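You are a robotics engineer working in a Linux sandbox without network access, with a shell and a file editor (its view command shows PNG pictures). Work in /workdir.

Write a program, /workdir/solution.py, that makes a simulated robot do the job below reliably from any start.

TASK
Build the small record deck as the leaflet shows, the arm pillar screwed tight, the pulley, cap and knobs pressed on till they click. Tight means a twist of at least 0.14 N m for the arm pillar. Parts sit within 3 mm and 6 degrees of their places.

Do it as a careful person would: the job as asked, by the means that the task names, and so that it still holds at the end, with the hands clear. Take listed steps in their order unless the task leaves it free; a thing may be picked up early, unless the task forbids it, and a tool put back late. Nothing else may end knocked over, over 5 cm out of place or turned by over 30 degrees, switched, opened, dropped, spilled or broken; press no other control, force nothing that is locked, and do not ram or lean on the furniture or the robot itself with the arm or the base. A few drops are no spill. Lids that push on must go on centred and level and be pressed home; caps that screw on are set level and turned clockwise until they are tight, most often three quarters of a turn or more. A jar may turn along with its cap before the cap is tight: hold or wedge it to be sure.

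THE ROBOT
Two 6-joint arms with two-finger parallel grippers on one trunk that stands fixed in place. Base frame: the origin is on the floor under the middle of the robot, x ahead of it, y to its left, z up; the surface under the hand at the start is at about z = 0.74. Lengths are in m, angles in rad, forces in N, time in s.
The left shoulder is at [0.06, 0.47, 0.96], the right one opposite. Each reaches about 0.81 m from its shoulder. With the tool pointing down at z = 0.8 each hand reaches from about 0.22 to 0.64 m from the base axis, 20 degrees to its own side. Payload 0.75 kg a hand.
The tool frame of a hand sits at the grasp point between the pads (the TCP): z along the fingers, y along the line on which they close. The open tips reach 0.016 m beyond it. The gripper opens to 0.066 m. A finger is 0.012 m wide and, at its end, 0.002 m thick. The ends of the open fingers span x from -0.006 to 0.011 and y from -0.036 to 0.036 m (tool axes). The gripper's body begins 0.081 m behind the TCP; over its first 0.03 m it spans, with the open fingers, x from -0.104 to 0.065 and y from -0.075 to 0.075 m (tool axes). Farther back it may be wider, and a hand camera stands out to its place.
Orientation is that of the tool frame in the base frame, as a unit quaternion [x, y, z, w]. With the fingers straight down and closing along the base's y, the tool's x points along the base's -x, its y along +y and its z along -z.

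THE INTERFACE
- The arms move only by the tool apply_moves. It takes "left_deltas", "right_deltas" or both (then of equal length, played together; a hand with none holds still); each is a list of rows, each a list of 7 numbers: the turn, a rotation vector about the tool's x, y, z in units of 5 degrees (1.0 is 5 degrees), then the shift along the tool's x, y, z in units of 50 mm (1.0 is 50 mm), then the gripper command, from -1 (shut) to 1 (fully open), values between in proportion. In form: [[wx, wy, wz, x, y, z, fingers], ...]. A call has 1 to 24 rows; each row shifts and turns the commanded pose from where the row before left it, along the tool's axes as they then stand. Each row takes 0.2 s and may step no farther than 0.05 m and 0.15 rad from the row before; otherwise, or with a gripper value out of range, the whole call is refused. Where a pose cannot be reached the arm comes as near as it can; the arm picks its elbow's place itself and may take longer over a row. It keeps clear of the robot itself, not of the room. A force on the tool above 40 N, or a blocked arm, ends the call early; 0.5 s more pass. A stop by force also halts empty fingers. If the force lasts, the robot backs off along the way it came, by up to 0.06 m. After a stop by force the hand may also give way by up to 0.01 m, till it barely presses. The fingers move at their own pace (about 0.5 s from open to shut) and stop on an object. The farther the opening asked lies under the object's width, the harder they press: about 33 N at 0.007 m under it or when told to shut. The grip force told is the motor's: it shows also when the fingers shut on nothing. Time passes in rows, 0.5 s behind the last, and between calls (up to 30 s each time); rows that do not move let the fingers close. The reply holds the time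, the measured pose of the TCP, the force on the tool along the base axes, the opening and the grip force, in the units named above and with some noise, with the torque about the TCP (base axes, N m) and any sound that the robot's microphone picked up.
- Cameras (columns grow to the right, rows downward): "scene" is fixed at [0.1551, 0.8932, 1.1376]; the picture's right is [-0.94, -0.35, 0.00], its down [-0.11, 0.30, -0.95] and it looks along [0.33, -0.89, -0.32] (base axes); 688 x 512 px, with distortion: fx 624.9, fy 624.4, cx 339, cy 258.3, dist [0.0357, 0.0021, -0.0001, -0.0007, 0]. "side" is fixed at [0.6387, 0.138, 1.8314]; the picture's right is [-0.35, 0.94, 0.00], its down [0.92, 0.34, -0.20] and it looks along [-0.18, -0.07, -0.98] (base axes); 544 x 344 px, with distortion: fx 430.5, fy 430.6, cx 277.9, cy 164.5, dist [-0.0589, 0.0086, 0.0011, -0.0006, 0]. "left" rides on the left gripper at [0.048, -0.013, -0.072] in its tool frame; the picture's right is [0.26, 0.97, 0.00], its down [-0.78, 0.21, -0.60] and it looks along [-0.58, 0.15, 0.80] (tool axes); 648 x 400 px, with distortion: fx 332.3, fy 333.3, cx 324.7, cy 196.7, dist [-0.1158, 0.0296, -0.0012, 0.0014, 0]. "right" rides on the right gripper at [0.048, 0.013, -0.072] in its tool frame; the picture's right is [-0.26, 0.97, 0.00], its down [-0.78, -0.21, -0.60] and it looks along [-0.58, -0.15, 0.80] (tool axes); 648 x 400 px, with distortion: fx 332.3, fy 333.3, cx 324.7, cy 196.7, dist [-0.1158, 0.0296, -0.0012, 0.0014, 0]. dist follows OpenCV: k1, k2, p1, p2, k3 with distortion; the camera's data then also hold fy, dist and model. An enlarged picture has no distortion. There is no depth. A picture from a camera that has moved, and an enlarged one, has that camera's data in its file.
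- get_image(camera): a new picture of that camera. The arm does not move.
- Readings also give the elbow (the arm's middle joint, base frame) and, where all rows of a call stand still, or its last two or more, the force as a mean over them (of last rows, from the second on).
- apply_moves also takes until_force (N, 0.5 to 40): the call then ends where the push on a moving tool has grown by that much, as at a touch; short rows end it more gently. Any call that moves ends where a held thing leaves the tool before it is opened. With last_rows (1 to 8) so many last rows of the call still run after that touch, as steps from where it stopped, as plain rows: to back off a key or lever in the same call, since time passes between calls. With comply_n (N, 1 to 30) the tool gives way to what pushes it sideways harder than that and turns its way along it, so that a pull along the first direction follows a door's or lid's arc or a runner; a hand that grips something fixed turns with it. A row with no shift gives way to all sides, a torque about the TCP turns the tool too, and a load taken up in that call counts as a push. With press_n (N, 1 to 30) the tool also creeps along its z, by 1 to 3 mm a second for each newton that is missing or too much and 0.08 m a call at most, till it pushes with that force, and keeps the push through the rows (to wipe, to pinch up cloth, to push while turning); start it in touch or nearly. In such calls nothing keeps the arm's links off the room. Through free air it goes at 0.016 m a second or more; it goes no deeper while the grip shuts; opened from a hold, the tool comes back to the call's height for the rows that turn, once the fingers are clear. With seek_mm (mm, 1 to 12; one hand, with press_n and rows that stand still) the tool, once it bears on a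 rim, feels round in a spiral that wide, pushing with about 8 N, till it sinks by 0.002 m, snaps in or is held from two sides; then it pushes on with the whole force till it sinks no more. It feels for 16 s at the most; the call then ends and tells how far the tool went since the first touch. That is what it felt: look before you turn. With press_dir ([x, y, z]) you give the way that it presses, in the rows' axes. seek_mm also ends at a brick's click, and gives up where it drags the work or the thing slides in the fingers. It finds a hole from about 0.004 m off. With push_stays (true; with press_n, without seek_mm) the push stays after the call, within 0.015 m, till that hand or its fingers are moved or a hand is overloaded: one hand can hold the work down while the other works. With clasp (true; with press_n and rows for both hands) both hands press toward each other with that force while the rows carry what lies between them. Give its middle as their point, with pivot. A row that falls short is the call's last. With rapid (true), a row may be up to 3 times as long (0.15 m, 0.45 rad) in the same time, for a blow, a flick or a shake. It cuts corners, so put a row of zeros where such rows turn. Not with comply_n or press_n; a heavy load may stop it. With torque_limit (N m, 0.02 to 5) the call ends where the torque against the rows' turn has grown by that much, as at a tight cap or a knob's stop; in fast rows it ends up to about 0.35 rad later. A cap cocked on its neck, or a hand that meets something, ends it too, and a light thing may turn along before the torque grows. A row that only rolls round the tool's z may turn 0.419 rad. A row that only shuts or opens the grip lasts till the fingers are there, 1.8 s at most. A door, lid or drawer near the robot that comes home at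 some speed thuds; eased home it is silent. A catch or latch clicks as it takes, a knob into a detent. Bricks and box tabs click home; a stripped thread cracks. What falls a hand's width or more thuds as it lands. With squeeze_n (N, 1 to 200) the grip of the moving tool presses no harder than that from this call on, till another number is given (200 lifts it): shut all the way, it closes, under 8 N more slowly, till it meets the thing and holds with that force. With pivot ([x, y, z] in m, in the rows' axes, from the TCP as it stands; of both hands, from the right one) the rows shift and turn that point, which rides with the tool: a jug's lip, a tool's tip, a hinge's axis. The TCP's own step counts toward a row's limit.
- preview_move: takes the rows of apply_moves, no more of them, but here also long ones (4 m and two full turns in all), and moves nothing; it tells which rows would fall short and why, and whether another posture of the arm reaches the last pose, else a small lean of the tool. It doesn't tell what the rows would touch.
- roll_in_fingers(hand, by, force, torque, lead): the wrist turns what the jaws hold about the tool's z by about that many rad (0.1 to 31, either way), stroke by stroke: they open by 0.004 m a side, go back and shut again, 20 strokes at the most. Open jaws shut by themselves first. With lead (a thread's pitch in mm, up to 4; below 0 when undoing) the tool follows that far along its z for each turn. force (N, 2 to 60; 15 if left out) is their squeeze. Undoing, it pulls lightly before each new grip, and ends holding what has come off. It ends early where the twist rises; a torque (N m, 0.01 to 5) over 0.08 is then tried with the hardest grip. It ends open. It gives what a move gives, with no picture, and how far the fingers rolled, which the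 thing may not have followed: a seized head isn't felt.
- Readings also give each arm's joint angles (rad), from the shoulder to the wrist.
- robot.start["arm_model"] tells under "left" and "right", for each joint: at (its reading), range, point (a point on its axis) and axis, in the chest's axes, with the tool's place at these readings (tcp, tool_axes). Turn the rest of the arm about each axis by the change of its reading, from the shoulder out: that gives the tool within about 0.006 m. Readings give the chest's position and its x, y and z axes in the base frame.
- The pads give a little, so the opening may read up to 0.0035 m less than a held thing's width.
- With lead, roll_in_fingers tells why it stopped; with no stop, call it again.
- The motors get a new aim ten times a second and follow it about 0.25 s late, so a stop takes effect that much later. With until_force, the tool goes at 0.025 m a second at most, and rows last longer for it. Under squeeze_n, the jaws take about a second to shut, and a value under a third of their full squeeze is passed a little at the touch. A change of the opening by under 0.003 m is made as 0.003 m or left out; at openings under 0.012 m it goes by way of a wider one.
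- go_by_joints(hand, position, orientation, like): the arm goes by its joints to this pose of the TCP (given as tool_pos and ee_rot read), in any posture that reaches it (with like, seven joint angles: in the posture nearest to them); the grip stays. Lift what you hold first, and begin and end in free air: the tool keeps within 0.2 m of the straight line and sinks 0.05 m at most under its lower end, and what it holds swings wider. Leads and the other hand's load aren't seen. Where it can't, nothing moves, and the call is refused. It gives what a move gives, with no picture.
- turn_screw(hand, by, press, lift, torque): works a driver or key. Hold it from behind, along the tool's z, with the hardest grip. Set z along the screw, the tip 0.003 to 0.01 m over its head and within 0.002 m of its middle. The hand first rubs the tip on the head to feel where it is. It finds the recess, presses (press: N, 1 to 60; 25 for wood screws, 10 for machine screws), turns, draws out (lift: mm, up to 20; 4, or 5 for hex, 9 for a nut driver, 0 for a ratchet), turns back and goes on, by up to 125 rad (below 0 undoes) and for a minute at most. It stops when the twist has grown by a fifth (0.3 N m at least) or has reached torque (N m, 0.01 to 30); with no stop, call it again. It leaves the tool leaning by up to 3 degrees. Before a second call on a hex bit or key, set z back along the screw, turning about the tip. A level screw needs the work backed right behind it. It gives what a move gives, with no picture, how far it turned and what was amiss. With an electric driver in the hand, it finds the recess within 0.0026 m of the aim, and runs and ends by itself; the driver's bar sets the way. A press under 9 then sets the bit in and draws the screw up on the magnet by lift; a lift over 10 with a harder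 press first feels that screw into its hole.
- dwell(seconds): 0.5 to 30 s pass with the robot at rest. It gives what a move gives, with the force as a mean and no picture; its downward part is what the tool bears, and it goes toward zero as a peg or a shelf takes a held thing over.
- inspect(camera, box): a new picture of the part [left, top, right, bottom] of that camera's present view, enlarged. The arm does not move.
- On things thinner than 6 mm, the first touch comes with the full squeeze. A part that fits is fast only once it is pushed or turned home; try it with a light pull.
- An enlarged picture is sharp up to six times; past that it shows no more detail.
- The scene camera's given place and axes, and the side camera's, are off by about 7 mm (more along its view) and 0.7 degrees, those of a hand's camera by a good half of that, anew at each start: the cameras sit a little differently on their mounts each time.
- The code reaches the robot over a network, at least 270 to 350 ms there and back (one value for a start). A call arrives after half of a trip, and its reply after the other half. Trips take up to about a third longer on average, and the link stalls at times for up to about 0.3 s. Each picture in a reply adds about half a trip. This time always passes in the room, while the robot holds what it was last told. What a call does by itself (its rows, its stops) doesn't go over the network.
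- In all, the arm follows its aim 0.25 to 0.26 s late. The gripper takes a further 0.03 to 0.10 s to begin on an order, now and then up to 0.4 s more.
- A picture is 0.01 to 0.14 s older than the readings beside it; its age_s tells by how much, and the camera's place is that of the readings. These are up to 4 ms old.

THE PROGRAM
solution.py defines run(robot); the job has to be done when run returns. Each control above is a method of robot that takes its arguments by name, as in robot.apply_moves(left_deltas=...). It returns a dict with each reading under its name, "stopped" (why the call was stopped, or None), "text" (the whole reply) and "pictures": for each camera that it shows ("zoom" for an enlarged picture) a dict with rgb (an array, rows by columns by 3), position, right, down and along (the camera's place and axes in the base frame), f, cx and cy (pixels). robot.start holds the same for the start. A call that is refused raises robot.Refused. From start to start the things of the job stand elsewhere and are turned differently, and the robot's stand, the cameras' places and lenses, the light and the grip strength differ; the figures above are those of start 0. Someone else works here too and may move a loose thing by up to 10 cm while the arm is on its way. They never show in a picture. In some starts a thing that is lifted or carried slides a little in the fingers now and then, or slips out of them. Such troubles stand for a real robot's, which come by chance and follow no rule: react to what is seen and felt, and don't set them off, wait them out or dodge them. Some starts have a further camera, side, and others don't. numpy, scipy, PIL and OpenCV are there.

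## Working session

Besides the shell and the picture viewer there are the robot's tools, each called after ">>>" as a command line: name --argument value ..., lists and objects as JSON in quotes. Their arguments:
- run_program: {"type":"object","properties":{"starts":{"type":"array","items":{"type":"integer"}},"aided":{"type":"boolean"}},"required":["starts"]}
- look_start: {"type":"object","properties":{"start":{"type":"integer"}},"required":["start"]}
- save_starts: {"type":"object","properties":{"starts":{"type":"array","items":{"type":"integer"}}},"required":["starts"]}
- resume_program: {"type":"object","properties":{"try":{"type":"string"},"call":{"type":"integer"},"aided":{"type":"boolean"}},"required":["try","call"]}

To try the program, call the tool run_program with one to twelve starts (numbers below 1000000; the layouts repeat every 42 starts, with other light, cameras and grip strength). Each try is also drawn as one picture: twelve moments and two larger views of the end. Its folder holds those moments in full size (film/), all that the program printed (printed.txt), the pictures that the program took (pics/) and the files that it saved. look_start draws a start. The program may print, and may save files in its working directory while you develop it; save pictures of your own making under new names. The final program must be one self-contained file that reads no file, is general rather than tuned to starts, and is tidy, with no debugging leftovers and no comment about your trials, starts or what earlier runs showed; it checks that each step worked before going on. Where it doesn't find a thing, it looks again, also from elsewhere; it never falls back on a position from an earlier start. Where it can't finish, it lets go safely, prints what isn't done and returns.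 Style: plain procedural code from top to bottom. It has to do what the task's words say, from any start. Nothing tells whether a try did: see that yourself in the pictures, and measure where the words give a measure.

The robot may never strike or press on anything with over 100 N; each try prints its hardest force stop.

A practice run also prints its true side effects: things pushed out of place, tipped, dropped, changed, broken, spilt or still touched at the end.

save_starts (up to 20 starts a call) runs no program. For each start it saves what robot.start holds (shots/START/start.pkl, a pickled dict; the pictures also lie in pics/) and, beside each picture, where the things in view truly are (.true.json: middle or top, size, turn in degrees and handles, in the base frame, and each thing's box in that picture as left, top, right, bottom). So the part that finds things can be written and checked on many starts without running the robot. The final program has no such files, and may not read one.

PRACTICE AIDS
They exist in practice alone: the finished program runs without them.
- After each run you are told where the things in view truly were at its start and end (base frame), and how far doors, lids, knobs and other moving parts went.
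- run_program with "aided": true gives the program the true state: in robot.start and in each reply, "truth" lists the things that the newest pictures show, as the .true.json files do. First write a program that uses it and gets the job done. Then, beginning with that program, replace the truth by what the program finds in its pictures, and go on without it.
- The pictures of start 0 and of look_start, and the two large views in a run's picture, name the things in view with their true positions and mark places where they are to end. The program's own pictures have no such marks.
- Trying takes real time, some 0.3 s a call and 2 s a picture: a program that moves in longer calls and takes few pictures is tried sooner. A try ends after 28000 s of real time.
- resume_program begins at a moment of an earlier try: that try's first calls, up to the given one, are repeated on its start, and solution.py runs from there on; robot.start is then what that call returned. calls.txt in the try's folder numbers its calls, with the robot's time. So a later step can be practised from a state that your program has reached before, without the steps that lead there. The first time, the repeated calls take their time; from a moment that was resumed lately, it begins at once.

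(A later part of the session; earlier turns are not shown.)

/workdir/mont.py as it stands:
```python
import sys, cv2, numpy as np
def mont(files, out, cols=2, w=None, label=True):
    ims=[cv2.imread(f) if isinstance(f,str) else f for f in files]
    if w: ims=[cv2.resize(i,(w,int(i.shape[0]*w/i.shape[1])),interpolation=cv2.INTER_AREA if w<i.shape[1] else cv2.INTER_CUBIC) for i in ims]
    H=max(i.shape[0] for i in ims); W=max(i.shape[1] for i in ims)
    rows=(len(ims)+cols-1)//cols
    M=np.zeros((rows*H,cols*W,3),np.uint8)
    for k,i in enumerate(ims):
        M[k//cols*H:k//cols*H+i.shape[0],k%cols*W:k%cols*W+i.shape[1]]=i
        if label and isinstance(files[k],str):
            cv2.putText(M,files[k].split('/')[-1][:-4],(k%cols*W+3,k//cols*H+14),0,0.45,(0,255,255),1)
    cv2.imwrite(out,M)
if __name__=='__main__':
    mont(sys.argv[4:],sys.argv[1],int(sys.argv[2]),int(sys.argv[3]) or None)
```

```bash
cd /workdir && W=170 ./lg 028_start10 5pillar 6arm 'close|plinth' | head -120
```

```text
673 CHECKPOINT 5pillar 673
677 #513 examine pillar merit 0.61 edge 0.66 n 528 at [396.01 -359.19 764.02] axis [0.83 -0.56 -0.] 
677 #514 plan pillar ('right', 43, (0.24), (2.29))
679 #515 measure pillar merit 0.68 edge 0.72 n 246 moved [0.32 -0.1 -0.8 -0.03 -0.05 -0.13] 
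686 #520 measure pillar merit 0.68 edge 0.76 n 232 moved [1.3 -0.84 -0.51 -0.03 -0.02 0.04] 
686 #521 measure pillar merit 0.68 edge 0.76 n 232 moved [1.3 -0.85 -0.53 -0.04 -0.02 0.05] 
690 #522 measure pillar merit 0.58 edge 0.69 n 230 moved [-0.62 -1.49 -0.55 0.01 -0.04 -0.06] 
690 #523 measure pillar merit 0.58 edge 0.68 n 230 moved [-0.62 -1.49 -0.57 -0.01 -0.06 -0.06] 
694 #524 down pillar [2.44 -0.22 0.05 -1.7 -1.2 3.2]
703 #525 examine pillar merit 0.71 edge 0.83 n 495 at [389.13 151.6 763.38] axis [-0.51 -0.86 0.] 
703 #526 plan pillar ('left', 36, (0.15), (0.47))
705 #527 measure pillar merit 0.68 edge 0.81 n 224 moved [-0.21 -0.25 0.05 0.12 -0.07 0.07] 
712 #532 measure pillar merit 0.71 edge 0.81 n 197 moved [0.16 0.42 0.75 0.15 -0.09 -0.09] 
712 #533 measure pillar merit 0.71 edge 0.81 n 197 moved [0.16 0.42 0.78 0.18 -0.1 -0.09] 
715 #534 measure pillar merit 0.74 edge 0.83 n 193 moved [-0.19 0.77 -0.46 0.27 -0.07 0.] 
715 #535 measure pillar merit 0.74 edge 0.84 n 193 moved [-0.2 0.8 -0.46 0.3 -0.05 0.] 
718 #538 measure pillar merit 0.74 edge 0.84 n 149 moved [-0.02 -0.06 0.1 0.05 -0.07 0.] 
718 #539 measure pillar merit 0.74 edge 0.84 n 149 moved [-0.02 -0.06 0.11 0.03 -0.08 0.01] 
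722 #544 slide pillar [13.52 14.72 -0.92 0.68 -0. -7.5 4.3 1.9]
725 #548 slide pillar [12.27 12.58 0.33 -0.4 0. 4.1 -1.9 -0.2]
726 #549 slide pillar [10.27 12.19 0.07 -0.14 0. -5.3 3.7 2.9]
727 #550 slide pillar [8.27 9.49 0.03 -0.14 0. -5.9 4.1 2.1]
728 #551 slide pillar [2.27 9.2 -0.42 0.61 -0. -8.1 7.3 6.7]
748 #560 measure pillar merit 0.75 edge 0.86 n 193 moved [-0.42 1.18 -0.41 1.85 0.8 -0.04] 
748 #561 measure pillar merit 0.75 edge 0.86 n 192 moved [-0.46 1.25 -0.43 1.97 0.88 -0.03] 
751 #564 measure pillar merit 0.67 edge 0.77 n 150 moved [-0.05 -0.04 0.12 0.15 0.14 0.] 
751 #565 measure pillar merit 0.67 edge 0.77 n 150 moved [-0.07 -0.06 0.11 0.16 0.19 0.01] 
760 #574 slide pillar [14.7 17.22 0.23 0.23 -0. -6. 4.7 3.]
761 #575 slide pillar [12.7 13.42 0.59 0.74 -0. -6.3 4.3 3.2]
762 #576 slide pillar [10.7 10.72 0.14 0.82 0. -6.3 3.2 2.9]
763 #577 slide pillar [8.7 9.41 -0.54 0.55 0. -7.2 4.2 3.8]
764 #578 slide pillar [2.7 9.03 -1.07 1.21 0. -9.8 5.3 7.2]
784 #587 measure pillar merit 0.72 edge 0.77 n 191 moved [-0.73 1.91 -0.09 4.12 1.65 -0.03] 
784 #588 measure pillar merit 0.75 edge 0.86 n 192 moved [-0.93 2.24 -0.34 5.63 2.55 -0.01] 
787 #591 measure pillar merit 0.68 edge 0.76 n 145 moved [-0.05 -0.01 0.09 0.24 0.2 0.] 
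787 #592 measure pillar merit 0.70 edge 0.80 n 145 moved [-0.16 0.16 -0.13 1.38 0.92 0.01] 
796 #601 slide pillar [15.47 14.97 0.65 -0.01 0. -7. 3.7 2.3]
797 #602 slide pillar [12.97 12.86 0.06 0.3 -0. -6.7 4. 1.5]
798 #603 slide pillar [10.86 11.05 -0.45 0.81 -0. -6.7 3.8 2.5]
799 #604 slide pillar [8.86 9.26 -0.55 0.56 -0. -5.9 2.1 3.]
800 #605 slide pillar [2.86 9.05 -1.3 1.32 -0. -9.1 4.9 6.9]
837 #619 examine pillar merit 0.69 edge 0.83 n 453 at [502.84 195.51 762.63] axis [0.9 -0.44 0.] 
837 #620 plan pillar ('left', 0, (0.06), (1.73))
839 #621 measure pillar merit 0.68 edge 0.81 n 258 moved [-0.12 -0.1 -0. 0.04 0.09 -0.06] 
848 #628 measure pillar merit 0.64 edge 0.74 n 285 moved [-0.12 0.05 0.58 0.12 0.25 -0.21] 
848 #629 measure pillar merit 0.64 edge 0.74 n 285 moved [-0.12 0.06 0.58 0.12 0.26 -0.21] 
851 #630 measure pillar merit 0.73 edge 0.84 n 294 moved [0.22 -0.07 0.62 0.14 -0.27 -0.11] 
851 #631 measure pillar merit 0.74 edge 0.84 n 294 moved [0.23 -0.07 0.62 0.13 -0.28 -0.12] 
853 #632 down pillar [2.26 -0.64 0.32 -3.3 2.9 5.8]
860 #633 examine pillar merit 0.74 edge 0.83 n 510 at [389.33 202.7 762.5] axis [-0.86 -0.5 0.] 
860 #634 plan pillar ('left', 52, (0.17), (0.33))
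863 #635 measure pillar merit 0.64 edge 0.83 n 254 moved [-0.79 -0.22 -0.52 -0.03 0.04 -0.25] 
870 #640 measure pillar merit 0.67 edge 0.83 n 238 moved [-0.2 0.18 0.65 -0.06 0.17 0.03] 
870 #641 measure pillar merit 0.67 edge 0.83 n 238 moved [-0.21 0.18 0.66 -0.04 0.18 0.04] 
873 #642 measure pillar merit 0.72 edge 0.85 n 233 moved [-0.41 0.54 0.04 -0.21 -0.21 0.01] 
873 #643 measure pillar merit 0.72 edge 0.85 n 233 moved [-0.41 0.54 0.04 -0.21 -0.21 0.01] 
876 #646 measure pillar merit 0.71 edge 0.82 n 183 moved [0.04 -0.15 0.13 -0.07 -0.1 -0.] 
876 #647 measure pillar merit 0.71 edge 0.82 n 183 moved [0.04 -0.16 0.13 -0.1 -0.12 -0.01] 
878 #650 slide pillar [13.49 15.69 -0.58 1.05 0. 1.1 -0.5 1.5]
885 #658 slide pillar [13.16 13.76 0.17 0.12 -0. 4.6 -4.7 -0.4]
886 #659 slide pillar [11.16 10.66 1.2 0.14 -0. 4.6 -1.5 0.7]
887 #660 slide pillar [8.66 9.85 0.7 0.48 -0. 3.9 -1.8 1.3]
888 #661 slide pillar [6.66 7.07 0.69 -0.09 -0. 2.4 -2. 1.6]
889 #662 slide pillar [0.66 4.25 0.13 -0.5 -0. -15.9 12.1 7.2]
890 #663 slide pillar [-3. 3.99 -0.31 -0.16 0. -2.4 3.6 14.4]
896 #665 measure pillar merit 0.62 edge 0.82 n 265 moved [0.15 0.05 4.63 -0.03 0.12 -0.] 
896 #666 seated pillar [105.15 55.04 4.83]
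896 #667 error pillar [4.63 0.19 0.13]
896 #668 stroke pillar ('left', (70.0), 37.999993367564024)
898 #669 measure pillar merit 0.47 edge 0.81 n 244 moved [-0.13 0.28 0.07 -0.11 -0.08 0.] 
905 #675 turn pillar ([0.05, 0.09], [([0.595, 0.039, 0.815], 72.0)])
910 #676 measure pillar merit 0.46 edge 0.80 n 245 moved [0.24 -0.1 0.26 -0.13 -0.11 0.] 
916 #681 turn pillar ([0.06, 0.09], [([0.595, 0.04, 0.815], 2.0)])
921 #682 measure pillar merit 0.44 edge 0.80 n 243 moved [0.51 0.05 -0.5 -0.07 -0.1 0.] 
927 #687 turn pillar ([0.02, 0.06], [([0.595, 0.04, 0.815], -68.0)])
932 #688 measure pillar merit 0.45 edge 0.80 n 244 moved [0.05 -0.01 0.23 -0.08 -0.14 0.] 
939 #694 turn pillar ([0.03, 0.1], [([0.595, 0.04, 0.815], -140.0)])
944 #695 measure pillar merit 0.45 edge 0.79 n 243 moved [0.4 -0.07 0.26 -0.04 -0.1 0.] 
951 #701 turn pillar ([0.04, 0.07], [([0.595, 0.04, 0.814], 150.0)])
956 #702 measure pillar merit 0.46 edge 0.79 n 244 moved [0.14 -0.2 0.27 -0.05 -0.15 0.] 
963 #708 turn pillar ([0.05, 0.07], [([0.595, 0.04, 0.814], 79.0)])
968 #709 measure pillar merit 0.46 edge 0.80 n 243 moved [0.07 0.2 -0.52 -0.09 -0.1 0.] 
974 #714 turn pillar ([-0.01, 0.11], [([0.594, 0.041, 0.814], 7.0)])
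979 #715 measure pillar merit 0.44 edge 0.79 n 242 moved [0.43 -0.35 0.02 -0.1 -0.14 0.] 
985 #720 turn pillar ([0.01, 0.08], [([0.594, 0.042, 0.814], -63.0)])
990 #721 measure pillar merit 0.44 edge 0.78 n 244 moved [0.06 -0.21 0.21 -0.12 -0.09 0.] 
996 #726 turn pillar ([0.04, 0.06], [([0.594, 0.043, 0.813], -132.0)])
1001 #727 measure pillar merit 0.44 edge 0.80 n 244 moved [0.23 -0.31 0.05 -0.07 -0.09 0.] 
1008 #733 turn pillar ([0.04, 0.06], [([0.594, 0.043, 0.813], 158.0)])
1013 #734 measure pillar merit 0.44 edge 0.80 n 243 moved [0.17 -0.1 0.06 -0.09 -0.08 0.] 
1018 #738 turn pillar ([0.06, 0.11], [([0.594, 0.043, 0.813], 88.0)])
1023 #739 measure pillar merit 0.44 edge 0.80 n 242 moved [0.26 -0.34 -0.01 -0.06 -0.15 0.] 
1028 #743 turn pillar ([0.01, 0.08], [([0.594, 0.043, 0.813], 18.0)])
1033 #744 measure pillar merit 0.45 edge 0.79 n 243 moved [0.09 -0.27 -0.2 -0.1 -0.1 0.] 
1040 #750 turn pillar ([0.04, 0.06], [([0.594, 0.043, 0.812], -53.0)])
1045 #751 measure pillar merit 0.46 edge 0.80 n 243 moved [0.56 -0.42 0.42 -0.12 -0.1 0.] 
1050 #755 turn pillar ([0.03, 0.1], [([0.594, 0.043, 0.812], -123.0)])
1055 #756 measure pillar merit 0.44 edge 0.79 n 244 moved [-0.22 0.08 0.06 -0.12 -0.09 0.] 
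1062 #762 turn pillar ([0.02, 0.03], [([0.593, 0.044, 0.812], 168.0)])
1067 #763 measure pillar merit 0.44 edge 0.80 n 242 moved [0.31 -0.48 -0.34 -0.09 -0.09 0.] 
1072 #767 turn pillar ([0.02, 0.07], [([0.593, 0.044, 0.812], 97.0)])
1077 #768 measure pillar merit 0.44 edge 0.80 n 243 moved [0.34 -0.24 -0.14 -0.1 -0.09 0.] 
1083 #773 turn pillar ([0.0, 0.1], [([0.593, 0.045, 0.811], 28.0)])
1088 #774 measure pillar merit 0.46 edge 0.82 n 243 moved [0.26 -0.5 0.04 -0.1 -0.07 0.] 
1094 #779 turn pillar ([0.04, 0.06], [([0.593, 0.045, 0.811], -41.0)])
1099 #780 measure pillar merit 0.47 edge 0.84 n 242 moved [0.28 -0.62 -0.15 -0.09 -0.07 0.] 
1105 #785 turn pillar ([0.06, 0.08], [([0.593, 0.046, 0.811], -112.0)])
1110 #786 measure pillar merit 0.46 edge 0.83 n 243 moved [0.18 -0.18 0.03 -0.13 -0.14 0.] 
1115 #790 turn pillar ([0.02, 0.08], [([0.593, 0.046, 0.811], 178.0)])
1120 #791 measure pillar merit 0.47 edge 0.85 n 242 moved [0.29 -0.37 -0.23 -0.09 -0.08 0.] 
1126 #796 turn pillar ([0.23, 0.32], [([0.593, 0.047, 0.811], 145.0)])
1132 #798 measure pillar merit 0.61 edge 0.87 n 219 moved [0.35 0.14 -0.41 -0.08 0.15 -0.] 
1132 #799 seated pillar [105.36 55.11 -0.21]
1132 #800 error pillar [-0.41 0.41 0.17]
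```

```bash
cd /workdir && cat exp/cl.py; ./py exp/cl.py runs/028_start10 720 731 pillar plinth; ./py exp/cl.py runs/028_start10 884 892 pillar; grep -n "pillar" src/b_shapes.py; grep -n "STUD" src/b_shapes.py
```

```text
# cl.py RUN a b [name]: calls with readings and a thing's true pose
import pickle,sys,numpy as np
np.set_printoptions(precision=1,suppress=True,linewidth=200)
calls=pickle.load(open('/workdir/runs/%s/calls.pkl'%sys.argv[1],'rb'))
a,b=int(sys.argv[2]),int(sys.argv[3])
for i,(name,k,r) in enumerate(calls,1):
    if not a<=i<=b: continue
    side='left' if 'left_deltas' in k or k.get('camera')=='left' else 'right'
    tr=[(np.array(t['centre'])*1000).astype(int).tolist()+[int(t['yaw']),t.get('tilt')] for n in sys.argv[4:] for t in r.get('truth') or [] if n in t['name']]
    if side+'_tool_pos' not in r: print(i,name[:4],*tr); continue
    rows=np.array(k.get(side+'_deltas',np.zeros((0,7))))
    extra=[l for l in r['text'].split('\n') if l and not l.startswith(('left','right','t:','chest'))]
    print(i,side[0],len(rows),np.array(r[side+'_tool_pos'])*1000,'F',np.round(r[side+'_ft_force']),'g%.1f'%(r[side+'_finger_gap']*1000),*tr,r['stopped'] or '',' | '.join(extra)[:160])
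131:    "pillar": shape_of(cylinder(13, 0, 24, "black"), cylinder(4, 24, 49, "metal", (0, 1.2)), ring(5, 0, -1)),
108:STUD, SOCKET, KNOB_SHAFTS = (105, 55, 0), (105, -20, 0), ((-117, -75, 0), (56, -80, 0))
117:        cylinder(4, 0, 14, "metal", (0, 1), STUD),Traceback (most recent call last):
  File "/workdir/exp/cl.py", line 4, in <module>
    calls=pickle.load(open('/workdir/runs/%s/calls.pkl'%sys.argv[1],'rb'))
                      ~~~~^^^^^^^^^^^^^^^^^^^^^^^^^^^^^^^^^^^^^^^^^^^^^^^
FileNotFoundError: [Errno 2] No such file or directory: '/workdir/runs/runs/028_start10/calls.pkl'
Traceback (most recent call last):
  File "/workdir/exp/cl.py", line 4, in <module>
    calls=pickle.load(open('/workdir/runs/%s/calls.pkl'%sys.argv[1],'rb'))
                      ~~~~^^^^^^^^^^^^^^^^^^^^^^^^^^^^^^^^^^^^^^^^^^^^^^^
FileNotFoundError: [Errno 2] No such file or directory: '/workdir/runs/runs/028_start10/calls.pkl'
```

```bash
cd /workdir && ./py exp/cl.py 028_start10 720 731 pillar; ./py exp/cl.py 028_start10 884 892 pillar; ls runs/028_start10/n | grep -E '^0?(53[4-9]|56[0-5]|59[12]|64[0-7])'
```

```text
720 l 2 [599.1  49.5 828.9] F [-8.  4.  2.] g24.9 [594, 39, 825, 114, 1]  
721 l 2 [599.9  48.8 830.3] F [-8.  5.  2.] g24.9 [595, 38, 827, 114, 1]  
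722 l 2 [600.5  48.3 829.5] F [-8.  4.  2.] g24.9 [596, 37, 826, 114, 1]  
723 l 2 [600.4  48.4 829.7] F [-5.  3.  0.] g24.9 [596, 38, 826, 114, 1]  
724 l 2 [600.1  48.8 829.1] F [-7.  3.  1.] g24.9 [596, 38, 826, 114, 1]  
725 l 2 [599.4  49.3 827.4] F [ 4. -2. -0.] g24.9 [595, 38, 824, 114, 1]  
726 l 2 [599.6  49.1 827. ] F [-5.  4.  3.] g24.9 [595, 38, 824, 114, 1]  
727 l 2 [599.7  49.1 824.3] F [-6.  4.  2.] g24.9 [595, 38, 821, 114, 1]  
728 l 2 [600.1  48.5 824. ] F [-8.  7.  7.] g25.1 [595, 37, 821, 114, 2]  
729 l 3 [600.4  48.4 824. ] F [-0.  1. -0.] g25.1 [596, 37, 821, 115, 3]  
730 l 7 [599.3  48.5 838. ] F [ 7. -4. -5.] g25.1 [595, 37, 835, 114, 3]  
731 l 24 [ 473.6  337.1 1111.3] F [ 5. -2.  2.] g25.1 [478, 333, 1108, 146, 28]  
884 l 2 [596.3  45.  827.5] F [-7.  6. -1.] g24.6 [595, 38, 826, 143, 2]  
885 l 2 [595.9  45.4 826.1] F [ 5. -5. -0.] g24.6 [595, 38, 825, 143, 2]  
886 l 2 [594.9  45.5 823. ] F [ 5. -2.  1.] g24.6 [594, 38, 822, 143, 1]  
887 l 2 [595.4  45.3 822.2] F [ 4. -2.  1.] g24.6 [594, 38, 821, 143, 1]  
888 l 2 [595.4  46.  819.4] F [ 2. -2.  2.] g24.6 [594, 38, 818, 143, 1]  
889 l 2 [596.   46.4 816.6] F [-16.  12.   7.] g24.6 [595, 39, 816, 143, 0]  
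890 l 2 [596.3  46.5 816.3] F [-2.  4. 14.] g24.6 [595, 39, 816, 143, 0]  
891 l 3 [596.2  46.6 816.5] F [-2.  2.  2.] g24.6 [595, 39, 816, 143, 0]  
892 l 2 [596.2  46.8 816.5] F [ 3. -2. -0.] g37.7 [595, 39, 816, 143, 0]  
534.pkl
534_measure_pillar0.jpg
535.pkl
535_measure_pillar0.jpg
536.pkl
536_plinth_plinth0.jpg
537.pkl
537_plinth_plinth0.jpg
538.pkl
538_measure_pillar0.jpg
539.pkl
539_measure_pillar0.jpg
560.pkl
560_measure_pillar0.jpg
561.pkl
561_measure_pillar0.jpg
562.pkl
562_plinth_plinth0.jpg
563.pkl
563_plinth_plinth0.jpg
564.pkl
564_measure_pillar0.jpg
565.pkl
565_measure_pillar0.jpg
591.pkl
591_measure_pillar0.jpg
592.pkl
592_measure_pillar0.jpg
640.pkl
640_measure_pillar0.jpg
641.pkl
641_measure_pillar0.jpg
642.pkl
642_measure_pillar0.jpg
643.pkl
643_measure_pillar0.jpg
644.pkl
644_plinth_plinth0.jpg
645.pkl
645_plinth_plinth0.jpg
646.pkl
646_measure_pillar0.jpg
647.pkl
647_measure_pillar0.jpg
```

```bash
cd /workdir && grep -n -B16 "headshell: something" runs/028_start10/log.txt | sed -E 's/ +/ /g' | cut -c1-140; ./py exp/cl.py 028_start10 1283 1294 headshell
```

```text
917-1271 3547 #906 drag plinth [ 6. 18.67 -0.03 -0.06 0.05 16.5 6.3 -3.2 5.7 ]
918-1272 3551 #907 drag plinth [ 6. 15.89 0.12 0.3 0.05 16.6 6.8 -4.6 5.7 ]
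919-1273 3556 #908 drag plinth [ 6. 12.44 0.08 0.19 -0.06 15.5 5.5 -4.9 5.7 ]
920-1274 3560 #909 drag plinth [ 8.5 12.17 0.12 0.29 -0.18 13.7 0.5 6.8 5.7 ]
921-1275 3564 #910 drag plinth [11. 12.11 0.16 0.4 -0.18 14.3 -3.1 5. 5.7 ]
922-1276 3569 #911 drag plinth [11. 1.86 -0.2 -0.47 0.02 7. -3. 6.1 5.7 ]
923-1281 3582 #912 plinth plinth merit 0.00 edge 0.64 n 149 moved [ 0.14 -4.11 -0.16 -0.03 -0.02 -3.86] 
924-1283 3585 #913 plinth plinth merit 0.00 edge 0.76 n 220 moved [-0.35 0.12 -0.09 -0.03 -0. 0.07] 
925-1287 3592 #914 examine headshell merit 0.51 edge 0.74 n 547 at [ 466.15 -358.73 760.1 ] axis [0.01 0.01 1. ] 
926-1289 3596 #915 direction headshell 28.719673
927-1289 3596 #916 direction headshell 62.6789
928-1289 3597 #917 direction headshell 79.19598
929-1289 3597 #918 plan headshell ('right', 26, np.float64(0.24), np.float64(0.33))
930-1291 3601 #919 measure headshell merit 0.52 edge 0.66 n 225 moved [-0.1 -1.81 -0.77 0.76 -0.3 0.45] 
931-1292 3603 #920 close plinth [ 0.06 -0.65 0.3 2.06]
932-1293 3606 #921 close plinth [-0.06 0.02 -0.01 5.39]
933:1293 3606 #922 SETBACK plinth headshell: something is in the way
1283 get_ [459, -363, 760, -177, 0]
1284 r 20 [ 428.5 -365.5  833. ] F [ 7.  2. -2.] g65.9 [459, -363, 760, -177, 0]  
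1285 insp [459, -363, 760, -177, 0]
1286 r 15 [ 449.7 -392.6  826.8] F [-5.  0.  1.] g65.9 [459, -363, 760, -177, 0]  
1287 insp [459, -363, 760, -177, 0]
1288 r 12 [ 426.  -379.7  815.7] F [ 5.  1. -3.] g65.9 [459, -363, 760, -177, 0]  
1289 insp [459, -363, 760, -177, 0]
1290 r 18 [ 456.  -346.6  804.3] F [-4. -2.  3.] g28.0 [459, -363, 760, -177, 0]  
1291 insp [459, -363, 760, -177, 0]
1292 r 6 [ 457.  -357.5  788.6] F [2. 2. 2.] g28.0 [459, -363, 760, -177, 0]  
1293 r 6 [ 457.1 -362.6  779.9] F [ 2.  6. 16.] g28.6 [459, -363, 760, -177, 0]  
1294 r 5 [ 457.4 -364.2  808.1] F [-1.  0. -4.] g28.0 [459, -363, 760, -177, 0]  
```

```bash
cd /workdir && grep -n -B8 "weight: the arm was" runs/028_start14/log.txt | sed -E 's/ +/ /g' | cut -c1-140; ./py exp/cl.py 028_start14 755 761 "record weight"; grep -n -B5 "pillar: the plinth" runs/028_start14/log.txt | sed -E 's/ +/ /g' | cut -c1-140;  grep -n -B8 "fingers have missed" runs/028_start19/log.txt | sed -E 's/ +/ /g' | cut -c1-140; ./py exp/cl.py 028_start19 760 769 knob
```

```text
523- 752 2058 #510 measure weight merit 0.62 edge 0.75 n 333 moved [ 0.19 0.11 -0.81 -0.18 0.09 -0. ] 
524- 753 2059 #511 close plinth [1.49 2.55 0.9 3.27]
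525- 754 2060 #512 close plinth [1.15 0.33 0.56 0.92]
526- 755 2062 #513 close plinth [-0.7 -0.58 -0.37 1.44]
527- 756 2066 #514 closed weight [38.7 0.87 -0.45 1.14]
528- 759 2076 #515 measure weight merit 0.49 edge 0.75 n 370 moved [-0.51 -0.06 -0.51 0.24 -0.31 -0. ] 
529- 759 2076 #516 measure weight merit 0.49 edge 0.75 n 370 moved [-0.52 -0.06 -0.51 0.25 -0.31 -0. ] 
530- 760 2080 ! apply_moves stopped in row 4 (right hand): the held thing left the tool; the commanded pose is now the measured one stopped 
531: 760 2080 #517 SETBACK plinth record weight: the arm was stopped
755 r 6 [ 631.8 -314.8  774.4] F [-8. -2.  2.] g51.8 [633, -311, 758, 25, 0]  
756 r 2 [ 631.9 -314.8  774.5] F [-8. -2.  1.] g38.7 [633, -310, 758, 25, 0]  
757 r 6 [ 629.  -315.8  780. ] F [-1.  0. -5.] g38.7 [630, -312, 763, 25, 1]  
758 r 8 [ 630.1 -313.8  796.6] F [-1. -1. -5.] g38.7 [631, -310, 780, 25, 1]  
759 insp [631, -309, 780, 25, 0]
760 r 24 [ 637.2 -271.   837.9] F [-4. -1.  0.] g0.0 [635, -306, 758, 20, 0] stopped in row 4 (right hand): the held thing left the tool; the commanded pose is now the measured one stopped in row 4 (right hand): the held thing left the tool; the commanded pose is now the measured one
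761 r 3 [ 637.5 -271.1  838.3] F [ 2.  1. -3.] g0.0 [635, -306, 758, 20, 0]  
328- 524 1645 #321 close plinth [-1.07 -1.23 -0.65 2.88]
329- 525 1645 #322 close plinth [-0.59 -0.14 -0.02 0.81]
330- 526 1647 #323 closed pillar [24.8 3.1 1.33 -1.43]
331- 529 1663 #324 turn pillar ([0.08, 0.24, 0.48], [([0.544, -0.109, 0.811], -103.0)])
332- 534 1671 #325 plinth plinth merit 0.00 edge 0.13 n 94 moved [ 1. 2.49 0.05 0.01 -0.01 0.54] 
333: 534 1671 #326 SETBACK plinth arm pillar: the plinth is not where it was
548- 760 2160 #532 plan knob ('right', 0, np.float64(0.18), np.float64(0.18))
549- 762 2165 #533 measure knob merit 0.44 edge 0.80 n 257 moved [ 0.09 -0.07 -0.49 0.07 0.22 0. ] 
550- 763 2169 #534 close plinth [-0.74 -0.08 -0. 4.6 ]
551- 764 2171 #535 close plinth [0. 0.3 0. 1.42]
552- 765 2173 #536 close plinth [-1.14 0.02 -0. 2.31]
553- 766 2174 #537 close plinth [-1.26 -0.96 -0. 1.35]
554- 767 2175 #538 close plinth [ 0.24 -1.14 -0. 0.19]
555- 768 2176 #539 closed knob [ 0. 0.17 -1.16 -0.11]
556: 768 2176 #540 SETBACK plinth volume knob: the fingers have missed it
760 insp [433, -310, 758, -144, 0] [442, 0, 796, -116, 0]
761 r 11 [ 435.5 -305.7  808.6] F [-5. -2.  1.] g33.6 [433, -310, 758, -144, 0] [442, 0, 796, -116, 0]  
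762 insp [433, -310, 758, -144, 0] [442, 0, 796, -116, 0]
763 r 6 [ 436.6 -306.6  789.8] F [ 2. -0.  2.] g33.6 [494, -357, 758, -146, 0] [442, 0, 796, -116, 0]  
764 r 2 [ 436.  -307.1  786.6] F [1. 0. 2.] g33.6 [494, -357, 758, -146, 0] [442, 0, 796, -116, 0]  
765 r 6 [ 437.2 -306.9  774.1] F [-3. -2.  2.] g33.6 [494, -357, 758, -146, 0] [442, 0, 796, -116, 0]  
766 r 2 [ 437.2 -305.9  773.2] F [2. 0. 2.] g33.6 [494, -357, 758, -146, 0] [442, 0, 796, -116, 0]  
767 r 2 [ 435.7 -305.7  772. ] F [3. 1. 1.] g33.6 [494, -357, 758, -146, 0] [442, 0, 796, -116, 0]  
768 r 2 [ 435.4 -305.8  771.5] F [3. 2. 2.] g0.0 [494, -357, 758, -146, 0] [442, 0, 796, -116, 0]  
769 r 3 [ 435.9 -306.   771.5] F [ 3.  0. -1.] g0.0 [494, -357, 758, -146, 0] [442, 0, 796, -116, 0]  
```

```bash
cd /workdir && ls runs/028_start10/n | grep -E '^(91[4-9]|92[0-9]|93[0-5])_' ; grep -n -A26 "headshell: something" runs/028_start10/log.txt | grep -v "plinth plinth\| plinth  *plinth" | sed -E 's/ +/ /g' | cut -c1-140; grep -n headshell src/b_shapes.py; python3 mont.py tmp/m.png 3 500 runs/028_start10/n/914_*0.jpg runs/028_start10/n/914_*1.jpg runs/028_start10/n/919_*.jpg
```

```text
914_examine_headshell0.jpg
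914_examine_headshell1.jpg
915_direction_headshell0.jpg
916_direction_headshell0.jpg
917_direction_headshell0.jpg
919_measure_headshell0.jpg
923_plinth_plinth0.jpg
924_plinth_plinth0.jpg
925_plinth_plinth0.jpg
926_plinth_plinth0.jpg
927_plinth_plinth0.jpg
928_plinth_plinth0.jpg
929_plinth_plinth0.jpg
930_plinth_plinth0.jpg
931_plinth_plinth0.jpg
932_plinth_plinth0.jpg
934_examine_headshell0.jpg
934_examine_headshell1.jpg
935_direction_headshell0.jpg
933:1293 3606 #922 SETBACK plinth headshell: something is in the way
944-1315 3647 #933 board plinth [ 0.26 -0.58 0.12 0. 0. 0.02]
945-1320 3657 #934 examine headshell merit 0.53 edge 0.73 n 544 at [ 466.17 -358.85 760.34] axis [0.02 0.01 1. ] 
946-1322 3661 #935 direction headshell 28.817398
947-1322 3661 #936 direction headshell 63.393585
948-1322 3661 #937 direction headshell 81.31709
949-1322 3661 #938 plan headshell ('right', 19, np.float64(0.36), np.float64(0.5))
950-1324 3666 #939 measure headshell merit 0.59 edge 0.67 n 211 moved [-0.18 -1.21 -0.99 1.2 -0.4 0.39] 
951-1325 3668 #940 close plinth [-0.44 0.52 -0.17 4.38]
952-1326 3668 #941 close plinth [-0.01 0.05 -0.01 2.52]
953-1327 3671 #942 close plinth [-0.23 0.29 -0.09 3.02]
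954-1328 3674 #943 close plinth [-0.83 0.04 -0.02 1.62]
955-1329 3678 #944 closed headshell [15.3 0.08 -0.83 1.32]
956-1332 3684 #945 measure headshell merit 0.47 edge 0.62 n 241 moved [ 0.17 0.47 1.23 0.9 -0.23 0.06] 
957-1332 3684 #946 measure headshell merit 0.47 edge 0.64 n 268 moved [ 0.22 0.58 1.31 1.03 -0.42 0.18] 
958-1335 3698 #947 measure headshell merit 0.50 edge 0.64 n 243 moved [-0.33 -0.57 0.96 -0.61 0.38 0.14] 
959-1335 3698 #948 measure headshell merit 0.49 edge 0.62 n 242 moved [-0.36 -0.86 1.19 -0.84 0.07 -0.34] 
139:    "headshell": shape_of(block((-8, -15, 7), (8, 15, 21), "black"), block((-6, -14, 0), (6, 10, 7), "red"),
```

View /workdir/tmp/m.png

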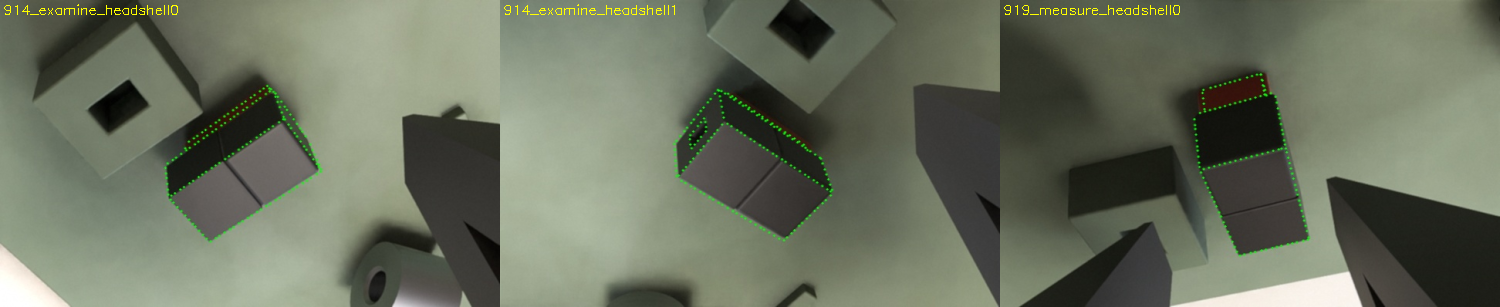

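```bash
cd /workdir && cat src/e_*.py; sed -n 100,176p src/b_shapes.py
```

```text
# ---------------------------------------------------------------- free space
# The room is a map of heights on a millimetre grid, in three versions with growing margins round the things.

EXACT, TIGHT, ROOMY = 0, 1, 2
MAP_CORNER, MAP_SIZE = np.array([-0.1, -0.9]), (1100, 1800)


def cells(points):
    return np.round((points[..., :2] - MAP_CORNER) / MM).astype(np.int32)


def raise_ground(ground, corners):
    spots = cv2.convexHull(np.ascontiguousarray(cells(corners)[:, ::-1]))[:, 0]
    low, high = np.clip(spots.min(0), 0, None), np.clip(spots.max(0) + 1, 0, None)
    patch = ground[low[1]:high[1], low[0]:high[0]]
    if patch.size:
        np.maximum(patch, cv2.fillConvexPoly(np.zeros_like(patch), spots - low, float(corners[:, 2].max())), out=patch)


def bodies(without=()):
    """The shapes and poses of all that is known to stand on the table."""
    fixed = [] if S.board is None else [(BOARD, S.board), (HOLDERS, S.board), (SHAPES["plinth"], plinth_pose())]
    return fixed + [(part.shape, pose_of(part)) for part in S.parts
                    if part.pose is not None and not any(part is other for other in without)]


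def pose_of(part):
    """A mounted part's pose is kept in the plinth's frame."""
    return plinth_pose() @ part.pose if part.mounted else part.pose


def ground_map(things):
    """Heights of the table, the robot's stand, the leaflet behind the board and the given things."""
    ground = np.full(MAP_SIZE, TABLE_HEIGHT, np.float32)
    raise_ground(ground, np.array([(x, y, 0.85) for x in (-0.1, 0.185) for y in (-0.9, 0.9)]))
    for shoulder in SHOULDERS.values():
        raise_ground(ground, shoulder + np.array([(x, y, 0.04) for x in (-0.1, 0.1) for y in (-0.1, 0.1)]))
    if S.board is None:
        raise_ground(ground, np.array([(x, y, 0.85) for x in (0.2, 0.8) for y in (-0.7, 0.7)]))
    board = frame((0.44, 0, TABLE_HEIGHT + BOARD_THICKNESS), rot(EZ * -np.pi / 2)) if S.board is None else S.board
    for back in np.arange(0, 0.16, 0.008):
        raise_ground(ground, carry(board, [(x, y, 1.8 * back - 0.008) for x in (-0.3, 0.3) for y in (0.195 + back, 0.6)]))
    for shape, T in things:
        for solid in shape.solids:
            raise_ground(ground, carry(T, solid.corners))
    discs = [cv2.getStructuringElement(cv2.MORPH_ELLIPSE, (n, n)) for n in (5, 17)]
    return np.array([ground, cv2.dilate(ground, discs[0]), cv2.dilate(ground, discs[1]) + 4 * MM])


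def fixed_ground():
    """Heights of the table, the board, the tone arm's pedestal, the plinth and the platter on it, drawn in at their edges."""
    ground = np.full(MAP_SIZE, S.board[2, 3] - BOARD_THICKNESS, np.float32)
    raise_ground(ground, carry(S.board, BOARD.corners))
    raise_ground(ground, carry(S.board, HOLDERS.solids[0].corners))
    raise_ground(ground, carry(plinth_pose(), SHAPES["plinth"].solids[0].corners))
    for part in S.parts:
        if part.name == "platter" and part.mounted:
            raise_ground(ground, carry(pose_of(part), part.shape.solids[1].corners))
    return cv2.erode(ground, np.ones((5, 5)))


def height_at(ground, points):
    spots = np.clip(cells(points), 0, np.array(MAP_SIZE) - 1)
    return ground[spots[..., 0], spots[..., 1]]


def skin(shape, spacing):
    """Points on the surfaces of a shape's solids, about `spacing` apart."""
    points = []
    for solid in shape.solids:
        for a, b, c in solid.corners[ConvexHull(solid.corners).simplices]:
            n = int(max(norm(a - b), norm(b - c), norm(c - a)) / spacing * 1.5) + 1
            i, j = np.triu_indices(n + 1)
            points.append(a + np.outer(j / n, b - a) + np.outer(i / n, c - b))
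    points = np.vstack(points)
    points = points[np.argsort(-np.linalg.norm(points - points.mean(0), axis=1))]
    return points[np.unique(np.round(points / spacing), axis=0, return_index=True)[1]]


BODY_SKIN = skin(GRIPPER_BODY, 14 * MM)
FINGER_SKIN = np.r_[[p for p in skin(fingers(0), 3.5 * MM) if p[2] > -12 * MM],
                    [p for p in skin(fingers(0), 9 * MM) if p[2] <= -12 * MM]]


def hand_points(gap):
    """Points on the gripper, and for each the least map that it must clear: the exact one near the finger tips."""
    points = np.r_[FINGER_SKIN + np.outer(np.sign(FINGER_SKIN[:, 1]), EY * gap / 2), BODY_SKIN]
    return points, np.where(points[:, 2] < -25 * MM, TIGHT, EXACT)


def clearance(ground, T, points, maps):
    """The least height of the points over the ground, for one pose or a stack of them."""
    placed = points @ np.swapaxes(T[..., :3, :3], -1, -2) + T[..., None, :3, 3]
    spots = np.clip(cells(placed), 0, np.array(MAP_SIZE) - 1)
    return (placed[..., 2] - ground[maps, spots[..., 0], spots[..., 1]]).min(-1)
    patches = [np.array(column) for column in zip(*[patch for p in pieces for patch in p.patches])]
    return SimpleNamespace(edges=np.vstack(edges) if edges else np.zeros((0, 13)), barrels=barrels, solids=solids,
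                           patches=patches,
                           corners=np.vstack([s.corners for s in solids] or [np.zeros(3)]))


# The plinth's frame: the middle of its top, x to the right and y to the back as seen from the knobs' side.
BEARING, IDLER_POST, MOTOR_SHAFT = (-25, 8, 0), (-66, 48.2, 0), (-75.5, 21.8, 0)
STUD, SOCKET, KNOB_SHAFTS = (105, 55, 0), (105, -20, 0), ((-117, -75, 0), (56, -80, 0))
PLINTH_TOP = 36 * MM

SHAPES = {
    "plinth": shape_of(
        block((-139.5, -99.5, -28.7), (139.5, 99.5, 0), "wood"),
        ring(10.9, 0.3, at=BEARING), ring(5.1, 0.3, at=BEARING),
        cylinder(7, 0, 3, "metal", at=IDLER_POST), cylinder(3, 3, 16, "metal", (0, 1), IDLER_POST),
        ring(9, 1, at=MOTOR_SHAFT), cylinder(2, 1, 11, "metal", (0, 0.8), MOTOR_SHAFT),
        cylinder(4, 0, 14, "metal", (0, 1), STUD),
        outline(np.array(SOCKET) + [(-5.3, -3.7, 0), (5.3, -3.7, 0), (5.3, 3.7, 0), (-5.3, 3.7, 0)], EZ),
        *[cylinder(6, 0, 2, "metal", at=at) for at in KNOB_SHAFTS],
        *[cylinder(3, 2, 12, "metal", (0, 1), at) for at in KNOB_SHAFTS]),
    "idler": shape_of(cylinder(20, 0, 12, "red", middle="metal"),
                      ring(14.6, 12), ring(4.3, 12), ring(14.6, 0, -1), ring(4.3, 0, -1)),
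    "pulley": shape_of(cylinder(7, 0, 15, "brass", (0, 1)), *ends(3.3, 15, "brass")),
    "spindle": shape_of(cylinder(5, 0, 24, "metal", (1, 0)), cylinder(14, 24, 42, "metal"),
                        cylinder(3.5, 42, 70, "metal", (0, 1))),
    "platter": shape_of(cylinder(85, 0, 20, "metal"), cylinder(83, 20, 22, "cork"), cylinder(18.5, 22, 34, "metal"),
                        ring(3.7, 34)),
    "rest": shape_of(block((-5, -3.5, 0), (5, 3.5, 13), "cream"), block((-9, -6, 13), (9, 6, 40), "cream"),
                     *[polyhedron([(side * x, y, z) for x, z in ((5, 40), (9, 40), (9, 50), (7, 50), (5, 47)) for y in (-6, 6)],
                                  "cream") for side in (-1, 1)]),
    "pillar": shape_of(cylinder(13, 0, 24, "black"), cylinder(4, 24, 49, "metal", (0, 1.2)), ring(5, 0, -1)),
    "arm": shape_of(cylinder(11, 0, 16, "metal"), ring(4.2, 16),
                    cylinder(4, -100, -10, "metal", at=(0, 0, 8), axis=EY),
                    polyhedron([(x * half, y, 8 + z * half) for y, half in ((-100, 2.5), (-112.8, 2.5), (-114, 1.3))
                                for x in (-1, 1) for z in (-1, 1)], "metal"),
                    cylinder(5.5, 10, 16.5, "metal", at=(0, 0, 8), axis=EY),
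                    cylinder(4, 16.5, 40, "metal", (0, 1), (0, 0, 8), EY)),
    "cap": shape_of(cylinder(9.5, 0, 14, "orange", (0, 1.5)), *ends(5, 14, "orange")),
    "headshell": shape_of(block((-8, -15, 7), (8, 15, 21), "black"), block((-6, -14, 0), (6, 10, 7), "red"),
                          outline([(-2.7, 15, 11.3), (2.7, 15, 11.3), (2.7, 15, 16.7), (-2.7, 15, 16.7)], EY)),
    "counterweight": shape_of(cylinder(12, -9, 9, "metal"), ring(5.3, 9), ring(5.3, -9, -1)),
    "weight": shape_of(cylinder(20, 0, 16, "brass", (0, 2)), *ends(5, 16, "brass")),
    "knob": shape_of(cylinder(11, 0, 16, "cream", (0, 1.5)), *ends(4, 16, "cream")),
}

# The board's frame: the middle of its top, with the plinth's axes as both are laid out.
BOARD_THICKNESS = 10 * MM
BOARD = shape_of(block((-390, -160, -10), (390, 160, 0), "green"))
HOLDERS = shape_of(cylinder(11, 0, 12, "green", at=(194.5, 75, 0)), block((183, -4, 0), (206, 4, 22), "green"),
                   block((251, 8, 0), (256, 32, 4), "green"), block((274, 8, 0), (279, 32, 4), "green"),
                   block((321, -57, 0), (350, -33, 10), "green"), cylinder(10.5, 0, 22, "green", at=(-340, -110, 0)))

# The gripper, in the tool frame. A finger's sections are (z, x from, x to, y from, y to), y from its pad outward.
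FINGER_TIP = np.array([3.7, 0, 16]) * MM
FINGER_SECTIONS = ((16, -1.5, 9, 0.3, 1.5), (-20, -13.6, 19.7, 3.4, 16.5), (-42, -22, 28, 5, 23), (-81, -16, 20, 6, 26))
GRIPPER_BODY = shape_of(
    block((-24, -75, -108), (26, 75, -81), "black"), block((-26, -26, -230), (26, 26, -108), "black"),
    hull([(x, y, z) for x, z in ((24, -81), (42, -72), (57, -65), (69, -82), (52, -97), (24, -97)) for y in (-28, 28)]),
    hull([(x, y, z) for x, z in ((-24, -108), (-97, -98), (-110, -118), (-70, -150), (-24, -145)) for y in (-26, 26)]))


def fingers(gap):
    pieces = []
    for side in (-1, 1):
        sections = [[(x, side * (gap / MM / 2 + y), s[0]) for x in s[1:3] for y in s[3:5]] for s in FINGER_SECTIONS]
        pieces += [hull(a + b) for a, b in zip(sections, sections[1:])]
    return shape_of(*pieces)


def finger_edges(gap):
    """The edges of the open fingers that the hand's own camera sees."""
    heel, fork = (-1.51, 0.3, 15.9), (2.54, 1.9, -2.41)
    ends = [(heel, (8.96, 0.3, 15.9)), (heel, (-13.56, 3.43, -20)), (fork, (-3.41, 3.43, -20)),
            (fork, (6.07, 3.43, -20)), ((8.96, 0.54, 15.9), (16.29, 15.74, -20))]
    return shape_of(piece([line(*[(np.array(p) * MM + EY * gap / 2) * (1, side, 1) for p in pair], EX, EX)
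                           for side in (-1, 1) for pair in ends]))
```

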